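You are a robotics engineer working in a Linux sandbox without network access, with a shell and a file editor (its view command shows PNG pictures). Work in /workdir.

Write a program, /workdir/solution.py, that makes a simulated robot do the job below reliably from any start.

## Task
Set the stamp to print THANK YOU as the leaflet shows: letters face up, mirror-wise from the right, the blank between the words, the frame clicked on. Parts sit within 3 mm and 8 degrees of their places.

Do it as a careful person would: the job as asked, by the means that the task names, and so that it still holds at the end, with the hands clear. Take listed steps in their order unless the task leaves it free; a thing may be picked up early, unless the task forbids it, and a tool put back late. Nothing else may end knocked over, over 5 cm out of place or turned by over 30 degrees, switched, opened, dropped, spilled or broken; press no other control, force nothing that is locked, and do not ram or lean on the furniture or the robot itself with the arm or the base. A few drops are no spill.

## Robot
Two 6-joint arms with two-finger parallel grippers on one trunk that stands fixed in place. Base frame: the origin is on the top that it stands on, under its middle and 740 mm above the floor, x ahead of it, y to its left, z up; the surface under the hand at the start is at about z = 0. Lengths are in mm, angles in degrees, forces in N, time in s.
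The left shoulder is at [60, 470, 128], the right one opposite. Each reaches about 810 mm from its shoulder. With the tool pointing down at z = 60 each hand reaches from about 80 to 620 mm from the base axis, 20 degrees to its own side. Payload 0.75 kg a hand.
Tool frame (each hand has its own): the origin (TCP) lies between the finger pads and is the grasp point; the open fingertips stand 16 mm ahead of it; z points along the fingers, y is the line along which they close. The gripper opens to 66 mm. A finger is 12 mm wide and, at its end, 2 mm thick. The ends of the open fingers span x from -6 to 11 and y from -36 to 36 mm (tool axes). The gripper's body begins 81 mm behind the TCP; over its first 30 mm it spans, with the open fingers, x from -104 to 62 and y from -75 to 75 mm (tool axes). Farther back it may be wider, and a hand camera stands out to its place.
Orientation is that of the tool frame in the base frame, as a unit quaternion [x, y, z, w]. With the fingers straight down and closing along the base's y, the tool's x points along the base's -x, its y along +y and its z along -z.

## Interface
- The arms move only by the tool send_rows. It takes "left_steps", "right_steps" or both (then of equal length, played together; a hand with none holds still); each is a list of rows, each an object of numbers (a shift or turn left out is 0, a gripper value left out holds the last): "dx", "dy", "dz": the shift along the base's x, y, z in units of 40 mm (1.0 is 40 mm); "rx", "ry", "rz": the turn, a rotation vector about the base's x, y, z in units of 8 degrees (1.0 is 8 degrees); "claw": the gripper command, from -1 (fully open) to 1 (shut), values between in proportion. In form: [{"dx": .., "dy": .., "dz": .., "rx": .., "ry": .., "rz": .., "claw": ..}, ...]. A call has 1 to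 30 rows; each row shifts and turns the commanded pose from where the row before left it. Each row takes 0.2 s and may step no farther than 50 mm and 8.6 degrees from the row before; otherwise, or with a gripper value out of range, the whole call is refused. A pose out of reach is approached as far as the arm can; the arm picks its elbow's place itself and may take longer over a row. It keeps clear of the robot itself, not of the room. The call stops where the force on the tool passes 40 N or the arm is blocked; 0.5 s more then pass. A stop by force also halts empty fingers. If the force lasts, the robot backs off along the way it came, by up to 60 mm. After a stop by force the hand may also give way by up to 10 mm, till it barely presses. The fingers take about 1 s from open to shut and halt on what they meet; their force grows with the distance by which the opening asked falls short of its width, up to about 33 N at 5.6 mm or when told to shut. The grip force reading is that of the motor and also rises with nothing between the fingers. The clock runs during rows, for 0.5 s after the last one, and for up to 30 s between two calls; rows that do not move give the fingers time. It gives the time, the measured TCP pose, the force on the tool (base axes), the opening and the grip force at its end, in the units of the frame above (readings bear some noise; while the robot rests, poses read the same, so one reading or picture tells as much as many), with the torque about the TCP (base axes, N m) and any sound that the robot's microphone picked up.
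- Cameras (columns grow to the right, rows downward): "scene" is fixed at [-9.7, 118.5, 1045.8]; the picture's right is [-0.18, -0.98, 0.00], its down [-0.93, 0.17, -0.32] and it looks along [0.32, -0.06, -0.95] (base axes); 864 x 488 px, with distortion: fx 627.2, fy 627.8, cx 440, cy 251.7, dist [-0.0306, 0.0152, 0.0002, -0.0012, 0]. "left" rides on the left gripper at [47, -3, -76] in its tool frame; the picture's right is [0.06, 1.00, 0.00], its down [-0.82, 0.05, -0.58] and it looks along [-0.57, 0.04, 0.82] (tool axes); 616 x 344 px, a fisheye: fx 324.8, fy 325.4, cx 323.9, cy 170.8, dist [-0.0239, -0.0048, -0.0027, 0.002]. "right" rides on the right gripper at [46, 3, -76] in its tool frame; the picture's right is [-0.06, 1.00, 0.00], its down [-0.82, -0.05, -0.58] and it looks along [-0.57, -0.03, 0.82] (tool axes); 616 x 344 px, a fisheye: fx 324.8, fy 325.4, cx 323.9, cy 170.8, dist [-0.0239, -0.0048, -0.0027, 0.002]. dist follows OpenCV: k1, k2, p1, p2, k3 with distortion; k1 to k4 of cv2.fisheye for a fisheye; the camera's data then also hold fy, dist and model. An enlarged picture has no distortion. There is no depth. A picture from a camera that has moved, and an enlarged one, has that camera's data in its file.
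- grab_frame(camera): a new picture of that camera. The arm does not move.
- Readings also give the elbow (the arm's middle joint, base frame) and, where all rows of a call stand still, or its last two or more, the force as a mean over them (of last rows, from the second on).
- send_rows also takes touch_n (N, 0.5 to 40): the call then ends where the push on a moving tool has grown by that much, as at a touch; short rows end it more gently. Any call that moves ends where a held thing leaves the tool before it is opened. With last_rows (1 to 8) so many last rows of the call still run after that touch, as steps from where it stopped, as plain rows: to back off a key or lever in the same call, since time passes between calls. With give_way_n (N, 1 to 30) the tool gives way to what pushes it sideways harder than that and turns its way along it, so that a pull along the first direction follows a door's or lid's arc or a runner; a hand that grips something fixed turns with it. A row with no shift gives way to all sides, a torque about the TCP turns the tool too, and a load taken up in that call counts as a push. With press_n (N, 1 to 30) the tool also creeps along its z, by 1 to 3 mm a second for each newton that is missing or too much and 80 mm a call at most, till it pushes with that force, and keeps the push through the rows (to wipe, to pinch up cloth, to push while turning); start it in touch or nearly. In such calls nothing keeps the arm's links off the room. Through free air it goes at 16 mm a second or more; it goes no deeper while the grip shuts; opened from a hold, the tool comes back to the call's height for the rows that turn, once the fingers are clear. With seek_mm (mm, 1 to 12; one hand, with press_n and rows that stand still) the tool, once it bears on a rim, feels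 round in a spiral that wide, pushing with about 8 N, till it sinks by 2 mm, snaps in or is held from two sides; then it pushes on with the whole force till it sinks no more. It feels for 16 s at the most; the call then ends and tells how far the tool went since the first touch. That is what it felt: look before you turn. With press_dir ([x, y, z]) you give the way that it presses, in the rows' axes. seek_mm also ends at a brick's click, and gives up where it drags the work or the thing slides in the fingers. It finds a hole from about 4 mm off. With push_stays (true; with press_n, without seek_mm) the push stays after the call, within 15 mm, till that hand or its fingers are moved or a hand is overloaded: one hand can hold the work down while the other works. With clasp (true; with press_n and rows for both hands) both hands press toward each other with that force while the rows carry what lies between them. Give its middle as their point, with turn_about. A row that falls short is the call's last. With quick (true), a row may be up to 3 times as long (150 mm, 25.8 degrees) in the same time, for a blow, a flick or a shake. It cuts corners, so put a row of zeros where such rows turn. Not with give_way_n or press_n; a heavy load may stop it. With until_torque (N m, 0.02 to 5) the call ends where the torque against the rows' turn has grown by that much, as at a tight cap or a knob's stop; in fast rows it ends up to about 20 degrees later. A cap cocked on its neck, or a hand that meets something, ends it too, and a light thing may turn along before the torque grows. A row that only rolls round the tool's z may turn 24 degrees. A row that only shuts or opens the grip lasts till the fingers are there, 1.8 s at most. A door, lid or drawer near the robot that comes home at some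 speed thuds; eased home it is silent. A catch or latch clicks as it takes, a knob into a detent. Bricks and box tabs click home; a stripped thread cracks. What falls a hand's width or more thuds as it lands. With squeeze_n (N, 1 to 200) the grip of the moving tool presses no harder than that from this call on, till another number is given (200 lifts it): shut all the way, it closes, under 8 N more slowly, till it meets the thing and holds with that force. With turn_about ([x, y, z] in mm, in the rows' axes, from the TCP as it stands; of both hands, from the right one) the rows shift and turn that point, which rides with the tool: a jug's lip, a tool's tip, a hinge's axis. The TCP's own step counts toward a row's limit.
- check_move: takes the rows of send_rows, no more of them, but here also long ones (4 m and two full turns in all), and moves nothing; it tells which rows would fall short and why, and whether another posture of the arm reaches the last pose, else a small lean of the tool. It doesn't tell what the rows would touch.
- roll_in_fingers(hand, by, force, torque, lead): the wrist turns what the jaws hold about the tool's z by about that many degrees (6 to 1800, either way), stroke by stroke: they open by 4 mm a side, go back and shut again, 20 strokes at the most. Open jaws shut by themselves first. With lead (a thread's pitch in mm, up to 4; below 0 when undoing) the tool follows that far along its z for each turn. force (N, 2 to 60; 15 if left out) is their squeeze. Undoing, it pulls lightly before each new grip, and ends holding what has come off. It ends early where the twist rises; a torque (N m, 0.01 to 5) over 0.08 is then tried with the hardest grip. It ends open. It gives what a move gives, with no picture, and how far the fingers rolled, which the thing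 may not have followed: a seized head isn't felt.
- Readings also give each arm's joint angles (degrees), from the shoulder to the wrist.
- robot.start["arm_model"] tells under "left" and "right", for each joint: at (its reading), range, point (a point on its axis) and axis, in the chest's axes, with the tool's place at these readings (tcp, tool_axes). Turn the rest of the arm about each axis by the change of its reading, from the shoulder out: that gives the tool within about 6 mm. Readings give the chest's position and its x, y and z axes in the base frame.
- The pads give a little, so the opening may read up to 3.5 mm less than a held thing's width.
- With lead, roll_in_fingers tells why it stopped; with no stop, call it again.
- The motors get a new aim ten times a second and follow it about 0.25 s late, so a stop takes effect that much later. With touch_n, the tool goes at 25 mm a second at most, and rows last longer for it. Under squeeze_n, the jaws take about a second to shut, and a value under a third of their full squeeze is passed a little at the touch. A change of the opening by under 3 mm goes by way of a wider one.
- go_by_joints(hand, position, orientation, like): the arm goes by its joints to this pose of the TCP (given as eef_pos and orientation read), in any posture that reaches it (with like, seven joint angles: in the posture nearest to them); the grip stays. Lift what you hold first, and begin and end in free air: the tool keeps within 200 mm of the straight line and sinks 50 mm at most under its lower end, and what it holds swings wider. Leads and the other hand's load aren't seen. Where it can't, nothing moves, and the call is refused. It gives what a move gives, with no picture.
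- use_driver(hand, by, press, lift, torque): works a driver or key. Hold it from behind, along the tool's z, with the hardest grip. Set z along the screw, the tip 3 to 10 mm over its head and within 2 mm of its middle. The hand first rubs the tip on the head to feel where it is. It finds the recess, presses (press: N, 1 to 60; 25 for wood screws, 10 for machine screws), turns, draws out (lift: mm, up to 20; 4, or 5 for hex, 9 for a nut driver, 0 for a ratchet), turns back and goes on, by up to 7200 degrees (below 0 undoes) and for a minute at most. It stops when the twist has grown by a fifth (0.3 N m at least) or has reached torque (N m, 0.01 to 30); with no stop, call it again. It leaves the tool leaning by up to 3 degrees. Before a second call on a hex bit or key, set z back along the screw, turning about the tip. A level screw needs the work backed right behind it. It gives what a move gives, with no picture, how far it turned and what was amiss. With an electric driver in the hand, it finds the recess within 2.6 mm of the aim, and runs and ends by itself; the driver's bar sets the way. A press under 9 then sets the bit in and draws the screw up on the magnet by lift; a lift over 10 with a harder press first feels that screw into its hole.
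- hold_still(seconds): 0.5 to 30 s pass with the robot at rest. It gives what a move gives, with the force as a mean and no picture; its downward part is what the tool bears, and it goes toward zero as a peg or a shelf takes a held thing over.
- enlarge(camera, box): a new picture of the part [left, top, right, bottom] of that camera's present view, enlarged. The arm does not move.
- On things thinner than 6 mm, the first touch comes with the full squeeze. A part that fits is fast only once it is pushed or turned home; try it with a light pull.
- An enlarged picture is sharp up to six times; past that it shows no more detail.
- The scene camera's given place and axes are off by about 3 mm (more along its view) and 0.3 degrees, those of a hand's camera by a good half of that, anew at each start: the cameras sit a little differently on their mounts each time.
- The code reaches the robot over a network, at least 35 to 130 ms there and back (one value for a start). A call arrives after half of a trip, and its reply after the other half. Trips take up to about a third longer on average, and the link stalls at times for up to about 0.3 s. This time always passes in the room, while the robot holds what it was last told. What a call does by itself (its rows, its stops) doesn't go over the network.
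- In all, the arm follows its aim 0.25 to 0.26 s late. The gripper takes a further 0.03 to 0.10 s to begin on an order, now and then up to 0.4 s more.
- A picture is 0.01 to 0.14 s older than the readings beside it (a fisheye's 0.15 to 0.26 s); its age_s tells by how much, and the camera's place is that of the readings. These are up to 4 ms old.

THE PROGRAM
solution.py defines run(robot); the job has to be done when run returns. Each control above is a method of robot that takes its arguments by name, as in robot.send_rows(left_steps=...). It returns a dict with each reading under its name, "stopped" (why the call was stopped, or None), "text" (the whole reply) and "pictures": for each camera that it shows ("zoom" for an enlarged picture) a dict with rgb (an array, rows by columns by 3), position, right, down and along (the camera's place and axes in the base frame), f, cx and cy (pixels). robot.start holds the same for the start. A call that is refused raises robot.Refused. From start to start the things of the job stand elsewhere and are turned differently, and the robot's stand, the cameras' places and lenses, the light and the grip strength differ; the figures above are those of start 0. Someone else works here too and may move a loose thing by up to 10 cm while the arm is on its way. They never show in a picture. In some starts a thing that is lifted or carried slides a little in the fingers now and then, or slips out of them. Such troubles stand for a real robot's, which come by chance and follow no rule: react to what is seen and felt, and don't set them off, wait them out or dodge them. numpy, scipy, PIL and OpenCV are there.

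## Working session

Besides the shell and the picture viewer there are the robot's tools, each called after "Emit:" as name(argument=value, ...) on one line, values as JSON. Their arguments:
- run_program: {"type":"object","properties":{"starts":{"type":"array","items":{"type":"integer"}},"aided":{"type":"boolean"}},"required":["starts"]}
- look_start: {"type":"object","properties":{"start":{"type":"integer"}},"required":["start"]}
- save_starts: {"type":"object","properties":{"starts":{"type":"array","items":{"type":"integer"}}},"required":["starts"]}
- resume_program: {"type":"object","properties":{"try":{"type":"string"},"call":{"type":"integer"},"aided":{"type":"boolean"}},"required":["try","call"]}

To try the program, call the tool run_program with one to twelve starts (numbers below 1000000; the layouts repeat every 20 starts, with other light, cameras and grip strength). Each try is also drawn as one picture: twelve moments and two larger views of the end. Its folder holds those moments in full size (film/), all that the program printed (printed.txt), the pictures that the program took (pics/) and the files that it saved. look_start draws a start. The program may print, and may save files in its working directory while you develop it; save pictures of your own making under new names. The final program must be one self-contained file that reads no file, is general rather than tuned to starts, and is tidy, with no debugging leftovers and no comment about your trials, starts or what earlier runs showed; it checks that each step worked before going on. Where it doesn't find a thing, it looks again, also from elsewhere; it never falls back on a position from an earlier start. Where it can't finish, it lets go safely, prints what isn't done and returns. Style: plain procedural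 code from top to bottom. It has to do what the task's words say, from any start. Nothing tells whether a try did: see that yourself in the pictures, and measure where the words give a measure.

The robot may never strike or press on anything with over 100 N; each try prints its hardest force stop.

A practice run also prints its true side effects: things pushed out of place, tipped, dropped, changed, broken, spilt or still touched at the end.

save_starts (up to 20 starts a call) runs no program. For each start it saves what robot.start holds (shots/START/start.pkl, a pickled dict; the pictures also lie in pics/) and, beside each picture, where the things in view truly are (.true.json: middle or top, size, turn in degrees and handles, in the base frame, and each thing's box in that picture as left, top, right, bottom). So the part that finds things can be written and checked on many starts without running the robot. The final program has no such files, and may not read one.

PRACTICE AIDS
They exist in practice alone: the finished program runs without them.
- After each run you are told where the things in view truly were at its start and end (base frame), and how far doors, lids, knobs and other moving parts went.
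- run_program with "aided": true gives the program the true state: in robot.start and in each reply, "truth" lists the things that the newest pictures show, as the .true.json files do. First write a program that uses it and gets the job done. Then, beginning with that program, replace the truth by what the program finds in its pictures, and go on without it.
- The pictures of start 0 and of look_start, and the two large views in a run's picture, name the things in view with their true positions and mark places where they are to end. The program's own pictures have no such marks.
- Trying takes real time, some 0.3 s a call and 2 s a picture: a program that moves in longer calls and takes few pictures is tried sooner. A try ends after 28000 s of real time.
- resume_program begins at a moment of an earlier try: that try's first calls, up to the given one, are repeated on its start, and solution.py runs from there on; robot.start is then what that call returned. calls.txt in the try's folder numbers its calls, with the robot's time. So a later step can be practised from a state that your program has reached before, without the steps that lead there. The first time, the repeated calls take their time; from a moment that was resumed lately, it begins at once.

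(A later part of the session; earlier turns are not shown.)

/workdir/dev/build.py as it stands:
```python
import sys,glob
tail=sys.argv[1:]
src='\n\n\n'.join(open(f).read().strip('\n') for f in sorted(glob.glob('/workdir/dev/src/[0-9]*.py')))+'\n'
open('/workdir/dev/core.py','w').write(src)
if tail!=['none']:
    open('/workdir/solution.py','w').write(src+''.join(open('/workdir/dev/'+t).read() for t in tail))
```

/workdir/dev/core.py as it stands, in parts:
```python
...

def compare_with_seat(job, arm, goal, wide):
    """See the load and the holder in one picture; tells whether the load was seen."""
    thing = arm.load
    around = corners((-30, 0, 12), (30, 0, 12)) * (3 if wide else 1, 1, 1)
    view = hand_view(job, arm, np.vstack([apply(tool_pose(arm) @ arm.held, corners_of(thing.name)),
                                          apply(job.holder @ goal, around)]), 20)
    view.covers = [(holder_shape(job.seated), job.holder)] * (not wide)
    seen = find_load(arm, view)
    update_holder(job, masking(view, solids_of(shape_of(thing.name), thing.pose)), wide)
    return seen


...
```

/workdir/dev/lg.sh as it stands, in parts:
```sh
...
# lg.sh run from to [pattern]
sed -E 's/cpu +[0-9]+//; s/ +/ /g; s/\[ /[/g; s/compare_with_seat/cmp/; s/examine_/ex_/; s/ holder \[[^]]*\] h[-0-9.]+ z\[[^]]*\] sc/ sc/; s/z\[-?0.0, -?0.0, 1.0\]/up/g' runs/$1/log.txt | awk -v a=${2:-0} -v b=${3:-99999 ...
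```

```bash
cd /workdir && sed -E 's/cpu +[0-9]+//; s/ +/ /g; s/\[ /[/g; s/compare_with_seat/cmp/; s/ held \[[^]]*\]//; s/ sc \[.*//' runs/015_start56/log.txt | awk '{n=$1; gsub(/\[/,"",n); if ((n+0>=54 && n+0<=100)|| (n+0>=170 && n+0<=205)) print}' | grep -E "cmp|insert|confirm" | cut -c1-130
```

```text
[55 131.4s ] = cmp W err [-1.5 -2.9 33.7 -0.3 0.8 -0.6] holder [221.6 -19.6 34.6] h-5.7 z[-0.08, -0.01, 1.0]
[57 134.3s ] = cmp err [0.4 -0.7 18.8 0.2 0. 0. ] holder [221.9 -19.4 33.9] h-5.8 z[-0.08, -0.0, 1.0]
[59 136.4s ] = cmp err [-0.3 -0.5 11.3 0.9 -3.9 0.3] holder [224. -19.6 33.7] h-5.9 z[-0.01, -0.0, 1.0]
[62 140.1s ] = cmp err [3.3 0.1 14.4 -0.2 3.6 0.1] holder [222.2 -19. 33.6] h-5.9 z[-0.07, -0.0, 1.0]
[64 143.3s ] = cmp err [0.9 0.9 15.4 -0.2 0.5 -0.3] holder [221.8 -19.5 34. ] h-5.6 z[-0.08, -0.0, 1.0]
[66 145.1s ] = cmp err [-0.8 0.7 11. 0.3 -2.1 -0.1] holder [223.9 -19.7 33.3] h-5.9 z[-0.03, -0.0, 1.0]
[69 149.0s ] = cmp err [2. -1.5 13.7 -0.3 2.9 -0.6] holder [222.1 -19.3 33.6] h-5.5 z[-0.08, -0.0, 1.0]
[71 152.2s ] = cmp err [0.1 0. 16.3 0.3 -0. 0.1] holder [222.3 -19.3 34. ] h-5.5 z[-0.08, -0.0, 1.0]
[73 154.2s ] = cmp err [-0.1 -0.1 10.2 0.6 -1.6 0.3] holder [223.4 -19.4 33.1] h-5.8 z[-0.05, 0.0, 1.0]
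[76 157.7s ] = cmp err [2.4 0.4 14. -0.4 1.1 -0.4] holder [221.9 -19.3 34.6] h-5.4 z[-0.07, -0.01, 1.0]
[78 160.2s ] = cmp err [1.8 0.2 17.6 -0.1 0.4 0. ] holder [222. -19.3 34.2] h-5.4 z[-0.08, -0.01, 1.0]
[80 162.7s ] = cmp err [-1. 0.3 16.5 0.2 -0.2 0.2] holder [222.1 -19.6 34.5] h-5.4 z[-0.08, -0.0, 1.0]
[82 164.6s ] = cmp err [-0.2 0.3 8.1 0.3 0.2 0.5] holder [222.4 -19.3 33.2] h-5.7 z[-0.09, -0.0, 1.0]
[85 168.8s ] = insert True
[86 168.8s ] = confirm_seat [0.1 0.1 0.2 0.1 0.1 -0.2] seated ('T', 'H')
[92 182.8s ] insert 
[94 186.6s ] = cmp W err [-0.7 3.4 42. 0.9 -0.5 0.5] holder [222. -22.7 34.9] h-5.9 z[-0.08, 0.0, 1.0]
[96 189.4s ] = cmp err [0.7 -0.2 17.4 -0. 0.2 -0.4] holder [222.2 -23.1 33.2] h-5.8 z[-0.08, 0.01, 1.0]
[98 191.3s ] = cmp err [0.1 0.2 6.7 0.1 -0.7 -0.5] holder [222.9 -22.7 33.8] h-5.8 z[-0.07, 0.01, 1.0]
[170 313.4s ] = cmp err [-0.3 0.4 9.2 -0.6 3.8 0.3] holder [220.1 -25.2 33.4] h-4.9 z[-0.06, 0.01, 1.0]
[173 317.8s ] = cmp err [-1.3 -1.3 14.1 0.6 -3.4 0.9] holder [221.4 -25.2 33.2] h-5.8 z[-0.01, 0.01, 1.0]
[175 320.4s ] = cmp err [0. -0.8 16.9 -0.6 -0.2 0.5] holder [221.3 -24.8 33.7] h-5.8 z[-0.0, 0.01, 1.0]
[177 322.6s ] = cmp err [0. -0.3 9.7 -0.8 5.2 0.3] holder [219.4 -25.2 32.7] h-5.8 z[-0.09, 0.01, 1.0]
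[180 327.2s ] = cmp err [0.3 0.7 15.5 -0.1 -0.7 -0.3] holder [219.1 -25.3 33.3] h-5.5 z[-0.09, 0.01, 1.0]
[182 329.3s ] = cmp err [0.3 -0.3 5.5 -0. -1.7 -0.3] holder [219.4 -25. 33. ] h-5.6 z[-0.07, 0.01, 1.0]
[185 333.6s ] = insert True
[186 333.6s ] = confirm_seat [0.1 -0.3 -0.1 0.1 0.2 -0.2] seated ('T', 'H', 'A', 'N', 'K', 'blank', 'Y')
[193 349.5s ] insert 
[195 354.3s ] = cmp W err [2.7 -8.2 39.4 -0.4 0.7 0.3] holder [216.9 -19.8 30.7] h-6.3 z[-0.08, 0.01, 1.0]
[198 359.6s ] = cmp err [-0.9 -0.2 18. -1.2 0.4 0.2] holder [217.4 -19.9 30.3] h-6.3 z[-0.09, -0.01, 1.0]
[200 362.3s ] = cmp err [-0.5 0.2 6. -0.9 -0. 0.2] holder [217.4 -20. 30.8] h-6.3 z[-0.08, -0.01, 1.0]
[203 366.6s ] = insert True
[204 366.6s ] = confirm_seat [-0.4 -0. 0.2 0.1 -0.2 -0.3] seated ('T', 'H', 'A', 'N', 'K', 'blank', 'Y', 'O')
```

```bash
cd /workdir && python dev/build.py trace.py && python dev/lint.py
```

```text
unused local search_further T
unused local search_further part
['------------------------- poses\n\ndef pose(place=(0, 0, 0)', '-------- looking with the hands\n\ndef look_from(job, point', '------------ handling the parts\n\ndef grasp(job, arm, thin']
triple blank [] 1873 lines
```

Emit:
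run_program(starts=[64,65,66,67,68,69,70,71,80,82,83,78], aided=false)

```text
start 64: the program ran to its end; ended at 514 s after 250 calls; force stops 0; side effects: none; picture: runs/016_start64/film.png
truly, at the start (base frame, mm): letter holder middle [282.0, -25.0, 25.0], turned -90.0 degrees; letter t block middle [88.0, -111.0, 15.0], turned -133.0 degrees; letter h block middle [392.0, 157.0, 24.0], turned -157.0 degrees; letter a block middle [377.0, -182.0, 24.0], turned 171.0 degrees; letter n block middle [177.0, 215.0, 15.0], turned 122.0 degrees; letter k block middle [448.0, -222.0, 24.0], turned 164.0 degrees; blank spacer block middle [187.0, -75.0, 13.0], turned 134.0 degrees; letter y block middle [182.0, 42.0, 10.0], turned 90.0 degrees; letter o block middle [449.0, -155.0, 24.0], turned -166.0 degrees; letter u block middle [360.0, 308.0, 15.0], turned 33.0 degrees; retaining frame middle [385.0, -25.0, 20.0], turned -90.0 degrees; letter s block middle [275.0, 235.0, 24.0], turned -99.0 degrees; letter l block middle [340.0, -235.0, 24.0], turned 94.0 degrees; stamp project board middle [340.0, -25.0, 9.0], turned -90.0 degrees; letter e block middle [275.0, -285.0, 24.0], turned -84.0 degrees; stamp leaflet middle [608.0, -91.0, 133.0], turned -92.0 degrees
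truly, at the end (base frame, mm): letter holder middle [281.0, -25.0, 25.0], turned -90.0 degrees; letter t block middle [289.0, -100.0, 38.0], turned -90.0 degrees; letter h block middle [289.0, -81.0, 38.0], turned -90.0 degrees; letter a block middle [289.0, -62.0, 38.0], turned -90.0 degrees; letter n block middle [289.0, -44.0, 38.0], turned 90.0 degrees; letter k block middle [289.0, -25.0, 38.0], turned -90.0 degrees; blank spacer block middle [289.0, -6.0, 36.0], turned 90.0 degrees; letter y block middle [289.0, 13.0, 38.0], turned -90.0 degrees; letter o block middle [289.0, 32.0, 38.0], turned -90.0 degrees; letter u block middle [289.0, 50.0, 38.0], turned -90.0 degrees; retaining frame middle [289.0, -25.0, 38.0], turned 90.0 degrees; teal t-shirt middle [360.0, -528.0, 36.0], its own corners (two of the hem, then the upper outer ends) [[355.0, -449.0, 5.0], [363.0, -521.0, 5.0], [261.0, -577.0, 5.0], [436.0, -473.0, 5.0]], the middle of its top edge [336.0, -612.0, 9.0], 20% lying open; shirt basket middle [350.0, -525.0, 25.0], turned -180.0 degrees; letter e block middle [275.0, -285.0, 24.0], turned -84.0 degrees; letter s block middle [275.0, 235.0, 24.0], turned -99.0 degrees; letter l block middle [340.0, -235.0, 24.0], turned 94.0 degrees
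The stamp is set to THANK YOU and the frame is clicked on.
time 513.6 calls 250 cpu 131

start 65: the program ran to its end; ended at 459 s after 236 calls; force stops 0; side effects: none; picture: runs/016_start65/film.png
truly, at the start (base frame, mm): letter holder middle [221.0, -100.0, 25.0], turned -11.0 degrees; letter t block middle [326.0, -364.0, 15.0], turned 69.0 degrees; letter h block middle [381.0, 109.0, 24.0], turned 101.0 degrees; letter a block middle [424.0, -374.0, 15.0], turned 13.0 degrees; letter n block middle [295.0, 180.0, 24.0], turned 147.0 degrees; letter k block middle [221.0, -198.0, 24.0], turned 105.0 degrees; blank spacer block middle [149.0, -16.0, 13.0], turned -160.0 degrees; letter y block middle [451.0, 131.0, 24.0], turned 144.0 degrees; letter o block middle [226.0, 132.0, 24.0], turned -143.0 degrees; letter u block middle [251.0, 171.0, 24.0], turned -101.0 degrees; retaining frame middle [385.0, -25.0, 20.0], turned -90.0 degrees; letter s block middle [275.0, 235.0, 24.0], turned -99.0 degrees; letter l block middle [340.0, -235.0, 24.0], turned 94.0 degrees; stamp project board middle [340.0, -25.0, 9.0], turned -90.0 degrees; letter e block middle [275.0, -285.0, 24.0], turned -84.0 degrees; stamp leaflet middle [609.0, -114.0, 133.0], turned -94.0 degrees
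truly, at the end (base frame, mm): letter holder middle [221.0, -99.0, 25.0], turned -11.0 degrees; letter t block middle [296.0, -106.0, 38.0], turned -11.0 degrees; letter h block middle [278.0, -102.0, 38.0], turned -12.0 degrees; letter a block middle [259.0, -99.0, 38.0], turned -11.0 degrees; letter n block middle [241.0, -95.0, 38.0], turned 169.0 degrees; letter k block middle [222.0, -91.0, 38.0], turned -11.0 degrees; blank spacer block middle [204.0, -87.0, 36.0], turned -11.0 degrees; letter y block middle [186.0, -84.0, 38.0], turned -11.0 degrees; letter o block middle [167.0, -80.0, 38.0], turned -11.0 degrees; letter u block middle [148.0, -77.0, 38.0], turned -11.0 degrees; retaining frame middle [222.0, -91.0, 38.0], turned 169.0 degrees; teal t-shirt middle [359.0, -528.0, 36.0], its own corners (two of the hem, then the upper outer ends) [[355.0, -449.0, 5.0], [363.0, -521.0, 5.0], [261.0, -577.0, 5.0], [436.0, -473.0, 5.0]], the middle of its top edge [336.0, -612.0, 9.0], 20% lying open; shirt basket middle [350.0, -525.0, 25.0], turned -180.0 degrees; letter e block middle [275.0, -285.0, 24.0], turned -84.0 degrees; letter s block middle [275.0, 235.0, 24.0], turned -99.0 degrees; letter l block middle [340.0, -235.0, 24.0], turned 94.0 degrees
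The stamp is set to THANK YOU and the frame is clicked on.
time 458.9 calls 236 cpu 112

start 66: the program ran to its end; ended at 594 s after 290 calls; force stops 0; side effects: none; picture: runs/016_start66/film.png
truly, at the start (base frame, mm): letter holder middle [282.0, -25.0, 25.0], turned -90.0 degrees; letter t block middle [161.0, -58.0, 15.0], turned -11.0 degrees; letter h block middle [123.0, 84.0, 15.0], turned 177.0 degrees; letter a block middle [452.0, -189.0, 24.0], turned -117.0 degrees; letter n block middle [450.0, 97.0, 24.0], turned -163.0 degrees; letter k block middle [339.0, -196.0, 24.0], turned 110.0 degrees; blank spacer block middle [370.0, 306.0, 13.0], turned -90.0 degrees; letter y block middle [151.0, -5.0, 15.0], turned -156.0 degrees; letter o block middle [317.0, -305.0, 24.0], turned -29.0 degrees; letter u block middle [111.0, -9.0, 15.0], turned -147.0 degrees; retaining frame middle [385.0, -25.0, 20.0], turned -90.0 degrees; letter s block middle [275.0, 235.0, 24.0], turned -99.0 degrees; stamp project board middle [340.0, -25.0, 9.0], turned -90.0 degrees; stamp leaflet middle [590.0, 82.0, 133.0], turned -93.0 degrees; letter l block middle [340.0, -235.0, 24.0], turned 94.0 degrees; letter e block middle [275.0, -285.0, 24.0], turned -84.0 degrees
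truly, at the end (base frame, mm): letter holder middle [281.0, -24.0, 25.0], turned -89.0 degrees; letter t block middle [289.0, -100.0, 38.0], turned -89.0 degrees; letter h block middle [289.0, -81.0, 38.0], turned -89.0 degrees; letter a block middle [289.0, -62.0, 38.0], turned -89.0 degrees; letter n block middle [289.0, -43.0, 38.0], turned 91.0 degrees; letter k block middle [289.0, -24.0, 38.0], turned -89.0 degrees; blank spacer block middle [288.0, -6.0, 36.0], turned -89.0 degrees; letter y block middle [288.0, 13.0, 38.0], turned -90.0 degrees; letter o block middle [288.0, 32.0, 38.0], turned 91.0 degrees; letter u block middle [288.0, 51.0, 38.0], turned -89.0 degrees; retaining frame middle [289.0, -24.0, 38.0], turned -90.0 degrees; teal t-shirt middle [360.0, -528.0, 36.0], its own corners (two of the hem, then the upper outer ends) [[355.0, -449.0, 5.0], [363.0, -521.0, 5.0], [261.0, -577.0, 5.0], [436.0, -473.0, 5.0]], the middle of its top edge [336.0, -612.0, 9.0], 20% lying open; shirt basket middle [350.0, -525.0, 25.0], turned -180.0 degrees; letter e block middle [275.0, -285.0, 24.0], turned -84.0 degrees; letter s block middle [275.0, 235.0, 24.0], turned -99.0 degrees; letter l block middle [340.0, -235.0, 24.0], turned 94.0 degrees
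The stamp is set to THANK YOU and the frame is clicked on.
time 593.8 calls 290 cpu 215

start 67: the program ran to its end; ended at 714 s after 313 calls; force stops 0; side effects: none; picture: runs/016_start67/film.png
truly, at the start (base frame, mm): letter holder middle [194.0, -63.0, 23.0], turned -172.0 degrees; letter t block middle [414.0, -360.0, 15.0], turned -151.0 degrees; letter h block middle [232.0, 175.0, 24.0], turned -27.0 degrees; letter a block middle [301.0, -203.0, 24.0], turned -102.0 degrees; letter n block middle [379.0, 167.0, 24.0], turned 21.0 degrees; letter k block middle [454.0, -73.0, 24.0], turned 157.0 degrees; blank spacer block middle [415.0, 327.0, 10.0], turned 158.0 degrees; letter y block middle [192.0, 52.0, 15.0], turned 3.0 degrees; letter o block middle [430.0, -135.0, 24.0], turned -37.0 degrees; letter u block middle [179.0, 238.0, 10.0], turned 61.0 degrees; retaining frame middle [385.0, -25.0, 20.0], turned -90.0 degrees; stamp project board middle [340.0, -25.0, 9.0], turned -90.0 degrees; letter s block middle [275.0, 235.0, 24.0], turned -99.0 degrees; letter l block middle [340.0, -235.0, 24.0], turned 94.0 degrees; stamp leaflet middle [589.0, -77.0, 133.0], turned -88.0 degrees; letter e block middle [275.0, -285.0, 24.0], turned -84.0 degrees
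truly, at the end (base frame, mm): letter holder middle [194.0, -63.0, 23.0], turned -172.0 degrees; letter t block middle [120.0, -82.0, 31.0], turned -172.0 degrees; letter h block middle [138.0, -79.0, 32.0], turned -172.0 degrees; letter a block middle [157.0, -76.0, 33.0], turned -172.0 degrees; letter n block middle [175.0, -74.0, 35.0], turned -171.0 degrees; letter k block middle [194.0, -71.0, 36.0], turned -172.0 degrees; blank spacer block middle [213.0, -68.0, 36.0], turned 8.0 degrees; letter y block middle [231.0, -65.0, 38.0], turned -171.0 degrees; letter o block middle [250.0, -63.0, 40.0], turned 8.0 degrees; letter u block middle [268.0, -60.0, 41.0], turned -172.0 degrees; retaining frame middle [194.0, -71.0, 36.0], turned 8.0 degrees; teal t-shirt middle [360.0, -528.0, 36.0], its own corners (two of the hem, then the upper outer ends) [[355.0, -449.0, 5.0], [363.0, -521.0, 5.0], [261.0, -577.0, 5.0], [436.0, -473.0, 5.0]], the middle of its top edge [336.0, -612.0, 9.0], 20% lying open; shirt basket middle [350.0, -525.0, 25.0], turned -180.0 degrees; letter e block middle [275.0, -285.0, 24.0], turned -84.0 degrees; letter l block middle [340.0, -235.0, 24.0], turned 94.0 degrees; letter s block middle [275.0, 235.0, 24.0], turned -99.0 degrees
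Looking again: the blank is not where it was
Looking again: the blank is not where it was
Looking again: something is in the way
The stamp is set to THANK YOU and the frame is clicked on.
time 713.8 calls 313 cpu 285

start 68: the program ran to its end; ended at 418 s after 222 calls; force stops 0; side effects: none; picture: runs/016_start68/film.png
truly, at the start (base frame, mm): letter holder middle [203.0, -56.0, 24.0], turned -148.0 degrees; letter t block middle [447.0, -195.0, 24.0], turned -158.0 degrees; letter h block middle [222.0, 180.0, 24.0], turned -144.0 degrees; letter a block middle [423.0, -328.0, 24.0], turned 152.0 degrees; letter n block middle [306.0, 316.0, 15.0], turned 166.0 degrees; letter k block middle [382.0, -365.0, 15.0], turned 139.0 degrees; blank spacer block middle [75.0, 206.0, 13.0], turned -26.0 degrees; letter y block middle [355.0, 145.0, 24.0], turned -58.0 degrees; letter o block middle [418.0, -260.0, 24.0], turned -162.0 degrees; letter u block middle [443.0, 188.0, 24.0], turned 125.0 degrees; retaining frame middle [385.0, -25.0, 20.0], turned -90.0 degrees; letter s block middle [275.0, 235.0, 24.0], turned -99.0 degrees; stamp project board middle [340.0, -25.0, 9.0], turned -90.0 degrees; letter l block middle [340.0, -235.0, 24.0], turned 94.0 degrees; letter e block middle [275.0, -285.0, 24.0], turned -84.0 degrees; stamp leaflet middle [623.0, 7.0, 133.0], turned -90.0 degrees
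truly, at the end (base frame, mm): letter holder middle [203.0, -56.0, 24.0], turned -148.0 degrees; letter t block middle [142.0, -103.0, 32.0], turned -148.0 degrees; letter h block middle [158.0, -93.0, 33.0], turned -148.0 degrees; letter a block middle [174.0, -83.0, 34.0], turned -147.0 degrees; letter n block middle [190.0, -73.0, 35.0], turned -148.0 degrees; letter k block middle [206.0, -63.0, 37.0], turned -148.0 degrees; blank spacer block middle [222.0, -53.0, 36.0], turned 32.0 degrees; letter y block middle [237.0, -43.0, 39.0], turned -147.0 degrees; letter o block middle [253.0, -33.0, 40.0], turned 33.0 degrees; letter u block middle [269.0, -23.0, 41.0], turned -147.0 degrees; retaining frame middle [206.0, -63.0, 37.0], turned -148.0 degrees; teal t-shirt middle [359.0, -528.0, 36.0], its own corners (two of the hem, then the upper outer ends) [[355.0, -449.0, 5.0], [363.0, -521.0, 5.0], [261.0, -577.0, 5.0], [436.0, -473.0, 5.0]], the middle of its top edge [336.0, -612.0, 9.0], 20% lying open; shirt basket middle [350.0, -525.0, 25.0], turned -180.0 degrees; letter e block middle [275.0, -285.0, 24.0], turned -84.0 degrees; letter s block middle [275.0, 235.0, 24.0], turned -99.0 degrees; letter l block middle [340.0, -235.0, 24.0], turned 94.0 degrees
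The stamp is set to THANK YOU and the frame is clicked on.
time 418.1 calls 222 cpu 100

start 69: the program ran to its end; ended at 381 s after 203 calls; force stops 0; side effects: none; picture: runs/016_start69/film.png
truly, at the start (base frame, mm): letter holder middle [282.0, -25.0, 25.0], turned -90.0 degrees; letter t block middle [431.0, 37.0, 24.0], turned -165.0 degrees; letter h block middle [379.0, 209.0, 24.0], turned -21.0 degrees; letter a block middle [154.0, -87.0, 15.0], turned 119.0 degrees; letter n block middle [210.0, 193.0, 15.0], turned 12.0 degrees; letter k block middle [450.0, -90.0, 24.0], turned 49.0 degrees; blank spacer block middle [413.0, 318.0, 13.0], turned 54.0 degrees; letter y block middle [156.0, 150.0, 15.0], turned 18.0 degrees; letter o block middle [114.0, -85.0, 15.0], turned -106.0 degrees; letter u block middle [209.0, 236.0, 15.0], turned -175.0 degrees; retaining frame middle [385.0, -25.0, 20.0], turned -90.0 degrees; stamp project board middle [340.0, -25.0, 9.0], turned -90.0 degrees; letter s block middle [275.0, 235.0, 24.0], turned -99.0 degrees; letter l block middle [340.0, -235.0, 24.0], turned 94.0 degrees; stamp leaflet middle [592.0, -60.0, 133.0], turned -92.0 degrees; letter e block middle [275.0, -285.0, 24.0], turned -84.0 degrees
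truly, at the end (base frame, mm): letter holder middle [282.0, -25.0, 25.0], turned -90.0 degrees; letter t block middle [290.0, -100.0, 38.0], turned -90.0 degrees; letter h block middle [290.0, -81.0, 38.0], turned -90.0 degrees; letter a block middle [290.0, -62.0, 38.0], turned -90.0 degrees; letter n block middle [290.0, -44.0, 38.0], turned -90.0 degrees; letter k block middle [290.0, -25.0, 38.0], turned -90.0 degrees; blank spacer block middle [290.0, -6.0, 36.0], turned 90.0 degrees; letter y block middle [290.0, 13.0, 38.0], turned -90.0 degrees; letter o block middle [290.0, 31.0, 38.0], turned -90.0 degrees; letter u block middle [290.0, 50.0, 38.0], turned -90.0 degrees; retaining frame middle [290.0, -25.0, 38.0], turned -90.0 degrees; teal t-shirt middle [359.0, -528.0, 36.0], its own corners (two of the hem, then the upper outer ends) [[355.0, -449.0, 5.0], [363.0, -521.0, 5.0], [261.0, -577.0, 5.0], [436.0, -473.0, 5.0]], the middle of its top edge [336.0, -612.0, 9.0], 20% lying open; shirt basket middle [350.0, -525.0, 25.0], turned -180.0 degrees; letter e block middle [275.0, -285.0, 24.0], turned -84.0 degrees; letter s block middle [275.0, 235.0, 24.0], turned -99.0 degrees; letter l block middle [340.0, -235.0, 24.0], turned 94.0 degrees
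The stamp is set to THANK YOU and the frame is clicked on.
time 380.6 calls 203 cpu 87

start 70: the program ran to its end; ended at 414 s after 217 calls; force stops 0; side effects: none; picture: runs/016_start70/film.png
truly, at the start (base frame, mm): letter holder middle [282.0, -25.0, 25.0], turned -90.0 degrees; letter t block middle [357.0, -371.0, 15.0], turned -127.0 degrees; letter h block middle [211.0, 39.0, 15.0], turned -172.0 degrees; letter a block middle [186.0, -149.0, 7.0], turned 84.0 degrees; letter n block middle [227.0, 171.0, 24.0], turned 143.0 degrees; letter k block middle [424.0, -286.0, 24.0], turned 101.0 degrees; blank spacer block middle [413.0, 126.0, 22.0], turned 173.0 degrees; letter y block middle [148.0, -20.0, 15.0], turned -93.0 degrees; letter o block middle [135.0, 53.0, 15.0], turned -165.0 degrees; letter u block middle [337.0, 301.0, 15.0], turned 75.0 degrees; retaining frame middle [385.0, -25.0, 20.0], turned -90.0 degrees; stamp project board middle [340.0, -25.0, 9.0], turned -90.0 degrees; letter s block middle [275.0, 235.0, 24.0], turned -99.0 degrees; letter l block middle [340.0, -235.0, 24.0], turned 94.0 degrees; stamp leaflet middle [607.0, -5.0, 133.0], turned -84.0 degrees; letter e block middle [275.0, -285.0, 24.0], turned -84.0 degrees
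truly, at the end (base frame, mm): letter holder middle [282.0, -25.0, 25.0], turned -90.0 degrees; letter t block middle [289.0, -100.0, 38.0], turned -90.0 degrees; letter h block middle [289.0, -81.0, 38.0], turned -90.0 degrees; letter a block middle [289.0, -62.0, 38.0], turned -90.0 degrees; letter n block middle [289.0, -44.0, 38.0], turned -90.0 degrees; letter k block middle [289.0, -25.0, 38.0], turned -90.0 degrees; blank spacer block middle [289.0, -6.0, 36.0], turned -90.0 degrees; letter y block middle [289.0, 13.0, 38.0], turned -90.0 degrees; letter o block middle [289.0, 32.0, 38.0], turned -90.0 degrees; letter u block middle [289.0, 50.0, 38.0], turned -90.0 degrees; retaining frame middle [290.0, -25.0, 38.0], turned -90.0 degrees; teal t-shirt middle [359.0, -528.0, 36.0], its own corners (two of the hem, then the upper outer ends) [[355.0, -449.0, 5.0], [363.0, -521.0, 5.0], [261.0, -577.0, 5.0], [436.0, -473.0, 5.0]], the middle of its top edge [336.0, -612.0, 9.0], 20% lying open; shirt basket middle [350.0, -525.0, 25.0], turned -180.0 degrees; letter e block middle [275.0, -285.0, 24.0], turned -84.0 degrees; letter s block middle [275.0, 235.0, 24.0], turned -99.0 degrees; letter l block middle [340.0, -235.0, 24.0], turned 94.0 degrees
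The stamp is set to THANK YOU and the frame is clicked on.
time 413.8 calls 217 cpu 105

start 71: the program ran to its end; ended at 461 s after 231 calls; force stops 0; side effects: none; picture: runs/016_start71/film.png
truly, at the start (base frame, mm): letter holder middle [283.0, -10.0, 25.0], turned -90.0 degrees; letter t block middle [451.0, 118.0, 24.0], turned -12.0 degrees; letter h block middle [426.0, 288.0, 24.0], turned -62.0 degrees; letter a block middle [135.0, 10.0, 15.0], turned 73.0 degrees; letter n block middle [393.0, 254.0, 24.0], turned 89.0 degrees; letter k block middle [115.0, -203.0, 15.0], turned 65.0 degrees; blank spacer block middle [199.0, 123.0, 7.0], turned 115.0 degrees; letter y block middle [244.0, -147.0, 24.0], turned 177.0 degrees; letter o block middle [190.0, 36.0, 7.0], turned 162.0 degrees; letter u block middle [432.0, 230.0, 24.0], turned -176.0 degrees; retaining frame middle [386.0, -11.0, 20.0], turned -90.0 degrees; stamp project board middle [341.0, -10.0, 9.0], turned -90.0 degrees; letter s block middle [279.0, 250.0, 24.0], turned -99.0 degrees; stamp leaflet middle [588.0, -73.0, 133.0], turned -91.0 degrees; letter l block middle [340.0, -220.0, 24.0], turned 94.0 degrees; letter e block middle [274.0, -270.0, 24.0], turned -84.0 degrees
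truly, at the end (base frame, mm): letter holder middle [283.0, -10.0, 25.0], turned -90.0 degrees; letter t block middle [290.0, -85.0, 38.0], turned -91.0 degrees; letter h block middle [290.0, -66.0, 38.0], turned -91.0 degrees; letter a block middle [290.0, -48.0, 38.0], turned -91.0 degrees; letter n block middle [290.0, -29.0, 38.0], turned 89.0 degrees; letter k block middle [290.0, -10.0, 38.0], turned -91.0 degrees; blank spacer block middle [290.0, 8.0, 36.0], turned -91.0 degrees; letter y block middle [291.0, 27.0, 38.0], turned -90.0 degrees; letter o block middle [291.0, 46.0, 38.0], turned 89.0 degrees; letter u block middle [291.0, 65.0, 38.0], turned -90.0 degrees; retaining frame middle [291.0, -10.0, 38.0], turned -91.0 degrees; teal t-shirt middle [359.0, -528.0, 36.0], its own corners (two of the hem, then the upper outer ends) [[355.0, -449.0, 5.0], [363.0, -521.0, 5.0], [261.0, -577.0, 5.0], [436.0, -473.0, 5.0]], the middle of its top edge [336.0, -612.0, 9.0], 20% lying open; shirt basket middle [350.0, -525.0, 25.0], turned -180.0 degrees; letter e block middle [274.0, -270.0, 24.0], turned -84.0 degrees; letter s block middle [279.0, 250.0, 24.0], turned -99.0 degrees; letter l block middle [340.0, -221.0, 24.0], turned 94.0 degrees
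The stamp is set to THANK YOU and the frame is clicked on.
time 461.2 calls 231 cpu 130

start 80: the program ran to its end; ended at 488 s after 240 calls; force stops 0; side effects: none; picture: runs/016_start80/film.png
truly, at the start (base frame, mm): letter holder middle [239.0, -110.0, 25.0], turned -7.0 degrees; letter t block middle [463.0, -369.0, 15.0], turned -177.0 degrees; letter h block middle [312.0, 344.0, 15.0], turned 133.0 degrees; letter a block middle [433.0, -15.0, 24.0], turned -4.0 degrees; letter n block middle [317.0, 85.0, 24.0], turned -31.0 degrees; letter k block middle [356.0, -318.0, 24.0], turned -60.0 degrees; blank spacer block middle [280.0, 16.0, 22.0], turned -100.0 degrees; letter y block middle [482.0, -88.0, 7.0], turned 157.0 degrees; letter o block middle [459.0, 20.0, 24.0], turned 100.0 degrees; letter u block middle [237.0, 192.0, 24.0], turned -34.0 degrees; retaining frame middle [385.0, -25.0, 20.0], turned -90.0 degrees; stamp project board middle [340.0, -25.0, 9.0], turned -90.0 degrees; letter l block middle [340.0, -235.0, 24.0], turned 94.0 degrees; letter s block middle [275.0, 235.0, 24.0], turned -99.0 degrees; letter e block middle [275.0, -285.0, 24.0], turned -84.0 degrees; stamp leaflet middle [618.0, -96.0, 133.0], turned -89.0 degrees
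truly, at the end (base frame, mm): letter holder middle [239.0, -110.0, 25.0], turned -7.0 degrees; letter t block middle [314.0, -111.0, 38.0], turned -7.0 degrees; letter h block middle [295.0, -109.0, 38.0], turned -7.0 degrees; letter a block middle [277.0, -106.0, 38.0], turned -7.0 degrees; letter n block middle [259.0, -104.0, 38.0], turned -7.0 degrees; letter k block middle [240.0, -102.0, 38.0], turned -7.0 degrees; blank spacer block middle [222.0, -99.0, 36.0], turned -7.0 degrees; letter y block middle [203.0, -97.0, 38.0], turned -7.0 degrees; letter o block middle [184.0, -95.0, 38.0], turned 173.0 degrees; letter u block middle [166.0, -92.0, 38.0], turned -7.0 degrees; retaining frame middle [240.0, -102.0, 38.0], turned 173.0 degrees; teal t-shirt middle [359.0, -528.0, 36.0], its own corners (two of the hem, then the upper outer ends) [[355.0, -449.0, 5.0], [363.0, -521.0, 5.0], [261.0, -577.0, 5.0], [436.0, -473.0, 5.0]], the middle of its top edge [336.0, -612.0, 9.0], 20% lying open; shirt basket middle [350.0, -525.0, 25.0], turned -180.0 degrees; letter e block middle [275.0, -285.0, 24.0], turned -84.0 degrees; letter s block middle [275.0, 235.0, 24.0], turned -99.0 degrees; letter l block middle [340.0, -235.0, 24.0], turned 94.0 degrees
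The stamp is set to THANK YOU and the frame is clicked on.
time 487.5 calls 240 cpu 114

start 82: the program ran to its end; ended at 460 s after 224 calls; force stops 0; side effects: none; picture: runs/016_start82/film.png
truly, at the start (base frame, mm): letter holder middle [233.0, -55.0, 25.0], turned 18.0 degrees; letter t block middle [243.0, -249.0, 24.0], turned -97.0 degrees; letter h block middle [340.0, 226.0, 24.0], turned 66.0 degrees; letter a block middle [238.0, -160.0, 24.0], turned 171.0 degrees; letter n block middle [173.0, 78.0, 7.0], turned -35.0 degrees; letter k block middle [314.0, -379.0, 15.0], turned -148.0 degrees; blank spacer block middle [236.0, 323.0, 13.0], turned -130.0 degrees; letter y block middle [296.0, -162.0, 24.0], turned 30.0 degrees; letter o block middle [431.0, -198.0, 24.0], turned -109.0 degrees; letter u block middle [360.0, 131.0, 24.0], turned -6.0 degrees; retaining frame middle [385.0, -25.0, 20.0], turned -90.0 degrees; stamp project board middle [340.0, -25.0, 9.0], turned -90.0 degrees; letter l block middle [340.0, -235.0, 24.0], turned 94.0 degrees; letter s block middle [275.0, 235.0, 24.0], turned -99.0 degrees; stamp leaflet middle [609.0, -88.0, 133.0], turned -88.0 degrees; letter e block middle [275.0, -285.0, 24.0], turned -84.0 degrees
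truly, at the end (base frame, mm): letter holder middle [232.0, -54.0, 25.0], turned 18.0 degrees; letter t block middle [301.0, -23.0, 38.0], turned 18.0 degrees; letter h block middle [283.0, -29.0, 38.0], turned 18.0 degrees; letter a block middle [266.0, -35.0, 38.0], turned 18.0 degrees; letter n block middle [248.0, -41.0, 38.0], turned 17.0 degrees; letter k block middle [230.0, -47.0, 38.0], turned 18.0 degrees; blank spacer block middle [212.0, -52.0, 36.0], turned -162.0 degrees; letter y block middle [194.0, -59.0, 38.0], turned 18.0 degrees; letter o block middle [176.0, -64.0, 38.0], turned -163.0 degrees; letter u block middle [158.0, -70.0, 38.0], turned 18.0 degrees; retaining frame middle [230.0, -47.0, 38.0], turned -162.0 degrees; teal t-shirt middle [360.0, -528.0, 36.0], its own corners (two of the hem, then the upper outer ends) [[355.0, -449.0, 5.0], [363.0, -521.0, 5.0], [261.0, -577.0, 5.0], [436.0, -473.0, 5.0]], the middle of its top edge [336.0, -612.0, 9.0], 20% lying open; shirt basket middle [350.0, -525.0, 25.0], turned -180.0 degrees; letter e block middle [275.0, -285.0, 24.0], turned -84.0 degrees; letter s block middle [275.0, 235.0, 24.0], turned -99.0 degrees; letter l block middle [340.0, -235.0, 24.0], turned 94.0 degrees
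The stamp is set to THANK YOU and the frame is clicked on.
time 459.9 calls 224 cpu 119

start 83: the program ran to its end; ended at 515 s after 248 calls; force stops 0; side effects: none; picture: runs/016_start83/film.png
truly, at the start (base frame, mm): letter holder middle [243.0, 44.0, 25.0], turned 170.0 degrees; letter t block middle [383.0, -297.0, 24.0], turned -45.0 degrees; letter h block middle [192.0, -54.0, 7.0], turned 52.0 degrees; letter a block middle [379.0, -227.0, 24.0], turned -177.0 degrees; letter n block middle [412.0, 94.0, 24.0], turned 43.0 degrees; blank spacer block middle [376.0, 239.0, 22.0], turned -118.0 degrees; letter y block middle [168.0, 170.0, 15.0], turned -128.0 degrees; letter o block middle [183.0, -218.0, 10.0], turned -93.0 degrees; letter u block middle [228.0, -136.0, 24.0], turned -125.0 degrees; retaining frame middle [389.0, -36.0, 20.0], turned -90.0 degrees; stamp project board middle [344.0, -37.0, 9.0], turned -90.0 degrees; letter s block middle [277.0, 223.0, 24.0], turned -99.0 degrees; letter l block middle [345.0, -247.0, 24.0], turned 94.0 degrees; letter e block middle [281.0, -297.0, 24.0], turned -84.0 degrees; stamp leaflet middle [587.0, -19.0, 133.0], turned -92.0 degrees
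truly, at the end (base frame, mm): letter holder middle [243.0, 44.0, 25.0], turned 170.0 degrees; letter t block middle [167.0, 49.0, 38.0], turned 170.0 degrees; letter h block middle [185.0, 46.0, 38.0], turned 170.0 degrees; letter a block middle [204.0, 42.0, 38.0], turned 170.0 degrees; letter n block middle [222.0, 39.0, 38.0], turned -11.0 degrees; letter k block middle [241.0, 35.0, 38.0], turned 169.0 degrees; blank spacer block middle [260.0, 32.0, 36.0], turned 170.0 degrees; letter y block middle [278.0, 29.0, 38.0], turned 169.0 degrees; letter o block middle [297.0, 25.0, 38.0], turned 170.0 degrees; letter u block middle [315.0, 22.0, 38.0], turned 170.0 degrees; retaining frame middle [241.0, 36.0, 38.0], turned 170.0 degrees; teal t-shirt middle [360.0, -528.0, 36.0], its own corners (two of the hem, then the upper outer ends) [[355.0, -449.0, 5.0], [363.0, -521.0, 5.0], [261.0, -577.0, 5.0], [436.0, -473.0, 5.0]], the middle of its top edge [336.0, -612.0, 9.0], 20% lying open; shirt basket middle [350.0, -525.0, 25.0], turned -180.0 degrees; letter e block middle [281.0, -297.0, 24.0], turned -84.0 degrees; letter l block middle [345.0, -247.0, 24.0], turned 94.0 degrees; letter s block middle [277.0, 223.0, 24.0], turned -99.0 degrees
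The stamp is set to THANK YOU and the frame is clicked on.
time 515.2 calls 248 cpu 142

start 78: the program ran to its end; ended at 541 s after 273 calls; force stops 0; side effects: none; picture: runs/016_start78/film.png
truly, at the start (base frame, mm): letter holder middle [217.0, -21.0, 25.0], turned -123.0 degrees; letter t block middle [207.0, -322.0, 15.0], turned -99.0 degrees; letter h block middle [434.0, 28.0, 24.0], turned -109.0 degrees; letter a block middle [286.0, -367.0, 7.0], turned -1.0 degrees; letter n block middle [432.0, 98.0, 24.0], turned 166.0 degrees; letter k block middle [95.0, -146.0, 15.0], turned -138.0 degrees; blank spacer block middle [338.0, 349.0, 13.0], turned -96.0 degrees; letter y block middle [190.0, 138.0, 15.0], turned -90.0 degrees; letter o block middle [274.0, -234.0, 24.0], turned 133.0 degrees; letter u block middle [393.0, 141.0, 24.0], turned -154.0 degrees; retaining frame middle [385.0, -25.0, 20.0], turned -90.0 degrees; letter s block middle [275.0, 235.0, 24.0], turned -99.0 degrees; letter l block middle [340.0, -235.0, 24.0], turned 94.0 degrees; letter e block middle [275.0, -285.0, 24.0], turned -84.0 degrees; stamp project board middle [340.0, -25.0, 9.0], turned -90.0 degrees; stamp leaflet middle [615.0, -92.0, 133.0], turned -87.0 degrees
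truly, at the end (base frame, mm): letter holder middle [215.0, -20.0, 25.0], turned -123.0 degrees; letter t block middle [180.0, -87.0, 33.0], turned -123.0 degrees; letter h block middle [190.0, -71.0, 35.0], turned -123.0 degrees; letter a block middle [200.0, -56.0, 36.0], turned -122.0 degrees; letter n block middle [210.0, -40.0, 37.0], turned 57.0 degrees; letter k block middle [221.0, -24.0, 38.0], turned -123.0 degrees; blank spacer block middle [231.0, -8.0, 37.0], turned 58.0 degrees; letter y block middle [241.0, 8.0, 40.0], turned -123.0 degrees; letter o block middle [251.0, 24.0, 41.0], turned 57.0 degrees; letter u block middle [261.0, 40.0, 42.0], turned -123.0 degrees; retaining frame middle [221.0, -24.0, 38.0], turned 57.0 degrees; teal t-shirt middle [359.0, -528.0, 36.0], its own corners (two of the hem, then the upper outer ends) [[355.0, -449.0, 5.0], [363.0, -521.0, 5.0], [261.0, -577.0, 5.0], [436.0, -473.0, 5.0]], the middle of its top edge [336.0, -612.0, 9.0], 20% lying open; shirt basket middle [350.0, -525.0, 25.0], turned -180.0 degrees; letter e block middle [275.0, -285.0, 24.0], turned -84.0 degrees; letter l block middle [340.0, -235.0, 24.0], turned 94.0 degrees; letter s block middle [275.0, 235.0, 24.0], turned -99.0 degrees
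The stamp is set to THANK YOU and the frame is clicked on.
time 541.1 calls 273 cpu 153
```

```bash
cd /workdir && cp -r dev/src dev/src_v8 && python dev/stats.py 016; grep -E -B6 -A1 MISHAP runs/016_start67/log.txt | sed -E 's/cpu +[0-9]+//; s/ +/ /g' | cut -c1-200; ls runs/016_start67/*mishap*
```

```text
64 T1/2 H1/2 A1/2 N2/4 K2/2 b3/4 ? >Y >Y Y2/3 O5/7 U1/2 f1/2 snap
65 T2/2 >H H1/2 A2/3 N6/7 K2/3 b1/2 Y5/3 O1/2 U4/6 f1/2 conf[ 0.3  0.3  2.5  0.4 -0.7  0.2] snap
66 ? S S S S S S S S S S S T1/2 >H H1/2 A2/3 N1/2 K1/2 b1/2 >Y Y1/2 O3/3 U8/11 f2/2 snap
67 T1/2 H1/2 A1/2 N1/2 K2/3 ? ? MISHAP ? >b MISHAP ? >b MISHAP >b b1/2 Y1/2 O1/2 >U >U U1/2 f1/2 snap
68 T3/3 H2/3 A1/2 N1/2 K2/3 b1/2 Y2/2 O1/2 U2/3 f4/6 snap
69 T2/3 H1/2 A1/2 N1/2 K1/2 b1/2 Y2/3 O1/2 U2/2 f3/3 conf[-0.5 -0.5  2.2  0.7  0.   0. ] snap
70 T1/2 H1/2 ? ? >A A1/2 N1/2 K1/2 b1/2 Y2/3 O1/2 U3/5 f1/2 snap
71 T1/2 H3/3 A4/5 N2/3 K1/2 ? >b b1/2 Y1/2 ? >O O1/2 U1/2 f2/2 conf[-0.3  0.3  2.2 -0.  -0.3 -0. ] snap
78 T1/2 H1/2 ? ? S >N >N A1/2 N2/3 K1/2 b1/2 Y1/2 S O3/4 U5/7 f1/2 snap
80 T2/3 >H H1/2 A1/2 N2/2 K1/2 b1/2 ? >N >N Y1/2 O1/2 U4/4 f3/4 snap
82 T1/2 H1/2 A1/2 ? ? >N N1/2 K2/3 b2/3 Y1/2 O1/2 U1/2 f2/3 snap
83 T3/3 ? ? >H H1/2 A2/2 N2/2 K1/2 ? ? b1/2 Y2/3 >O O1/2 U3/3 f1/2 snap
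[116 222.1s ] inspect None [410.2 315.2 12.6] h158.5 z[0.36, 0.91, -0.19] cl0.00 sc0.74
[118 228.5s ] = examine_block blank [411.7 314.1 12.1] h156.9 z[0.38, 0.9, -0.19] cl1.00 sc0.91 bias [ 2.3 -0.1 0.3 -4.5 -1.9 0.6]
[118 228.5s ] move_on blank [411.7 314.1 12.1] h156.9 z[0.38, 0.9, -0.19] cl1.00 sc0.91
[118 228.5s ] = plan_move left cost 46 seat False grip [ 0. 10.9 13.2] h-90.0 z[-0.0, -0.98, 0.21] tool [417.7 327.9 20.3] h-113.1 z[-0.0, 0.02, -1.0] -> [359.1 173.3 29.8] h-0.0 z[-0.02, 0.0, -1.0]
[120 249.2s ] = approach [0.9 0.6 2. ]
[121 249.2s ] = examine_block None bias [ 2.3 -0.1 0.3 -4.5 -1.9 0.6]
[121 249.2s ] MISHAP the blank is not where it was
[121 249.2s ] recover 
--
[149 334.2s ] = approach [ 0.4 -0.2 4.3]
[151 336.8s ] = set_down 
[151 336.8s ] move_on blank [161.4 138.7 12.6] h90.0 z[0.98, -0.0, -0.19] cl1.00 sc0.79
[151 336.8s ] = plan_move left cost 121 seat False grip [ 0. 11.1 27.6] h90.0 z[-0.0, -0.87, -0.5] tool [190.6 138.7 18.2] h180.0 z[-0.66, -0.0, -0.75] -> [ 250.6 -164.6 41.4] h90.0 z[-0.0, -0.69, -0.
[152 348.8s ] = approach [ 1.3 -1. 1.8]
[153 348.8s ] = examine_block None bias [ 2.2 -0.2 0.1 -4.7 -1.3 0.7]
[153 348.8s ] MISHAP the blank is not where it was
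[153 348.8s ] recover 
--
[174 413.6s ] = approach [-0. 0.3 0.2]
[175 413.6s ] = examine_block blank [160.5 136.7 12.6] h89.4 z[0.98, -0.01, -0.21] cl1.00 sc0.75 bias [ 2.3 -0.5 0.1 -5.1 -2.4 0.6]
[176 418.7s ] = approach [ 0.7 0.7 -1.1]
[177 420.0s ] = grasp True open 13.1 held [-1.3 -0.1 -0.3 0.3 0. -0.1]
[177 420.0s ] set_down [ 181.7 -173.3 0. ] h0.0 z[0.0, 0.0, 1.0]
[179 430.8s ] = approach [-1.8 3.1 -7.4]
[181 433.0s ] MISHAP something is in the way
[181 433.0s ] recover 
runs/016_start67/o121_mishap.jpg
runs/016_start67/o153_mishap.jpg
runs/016_start67/o181_mishap.jpg
```

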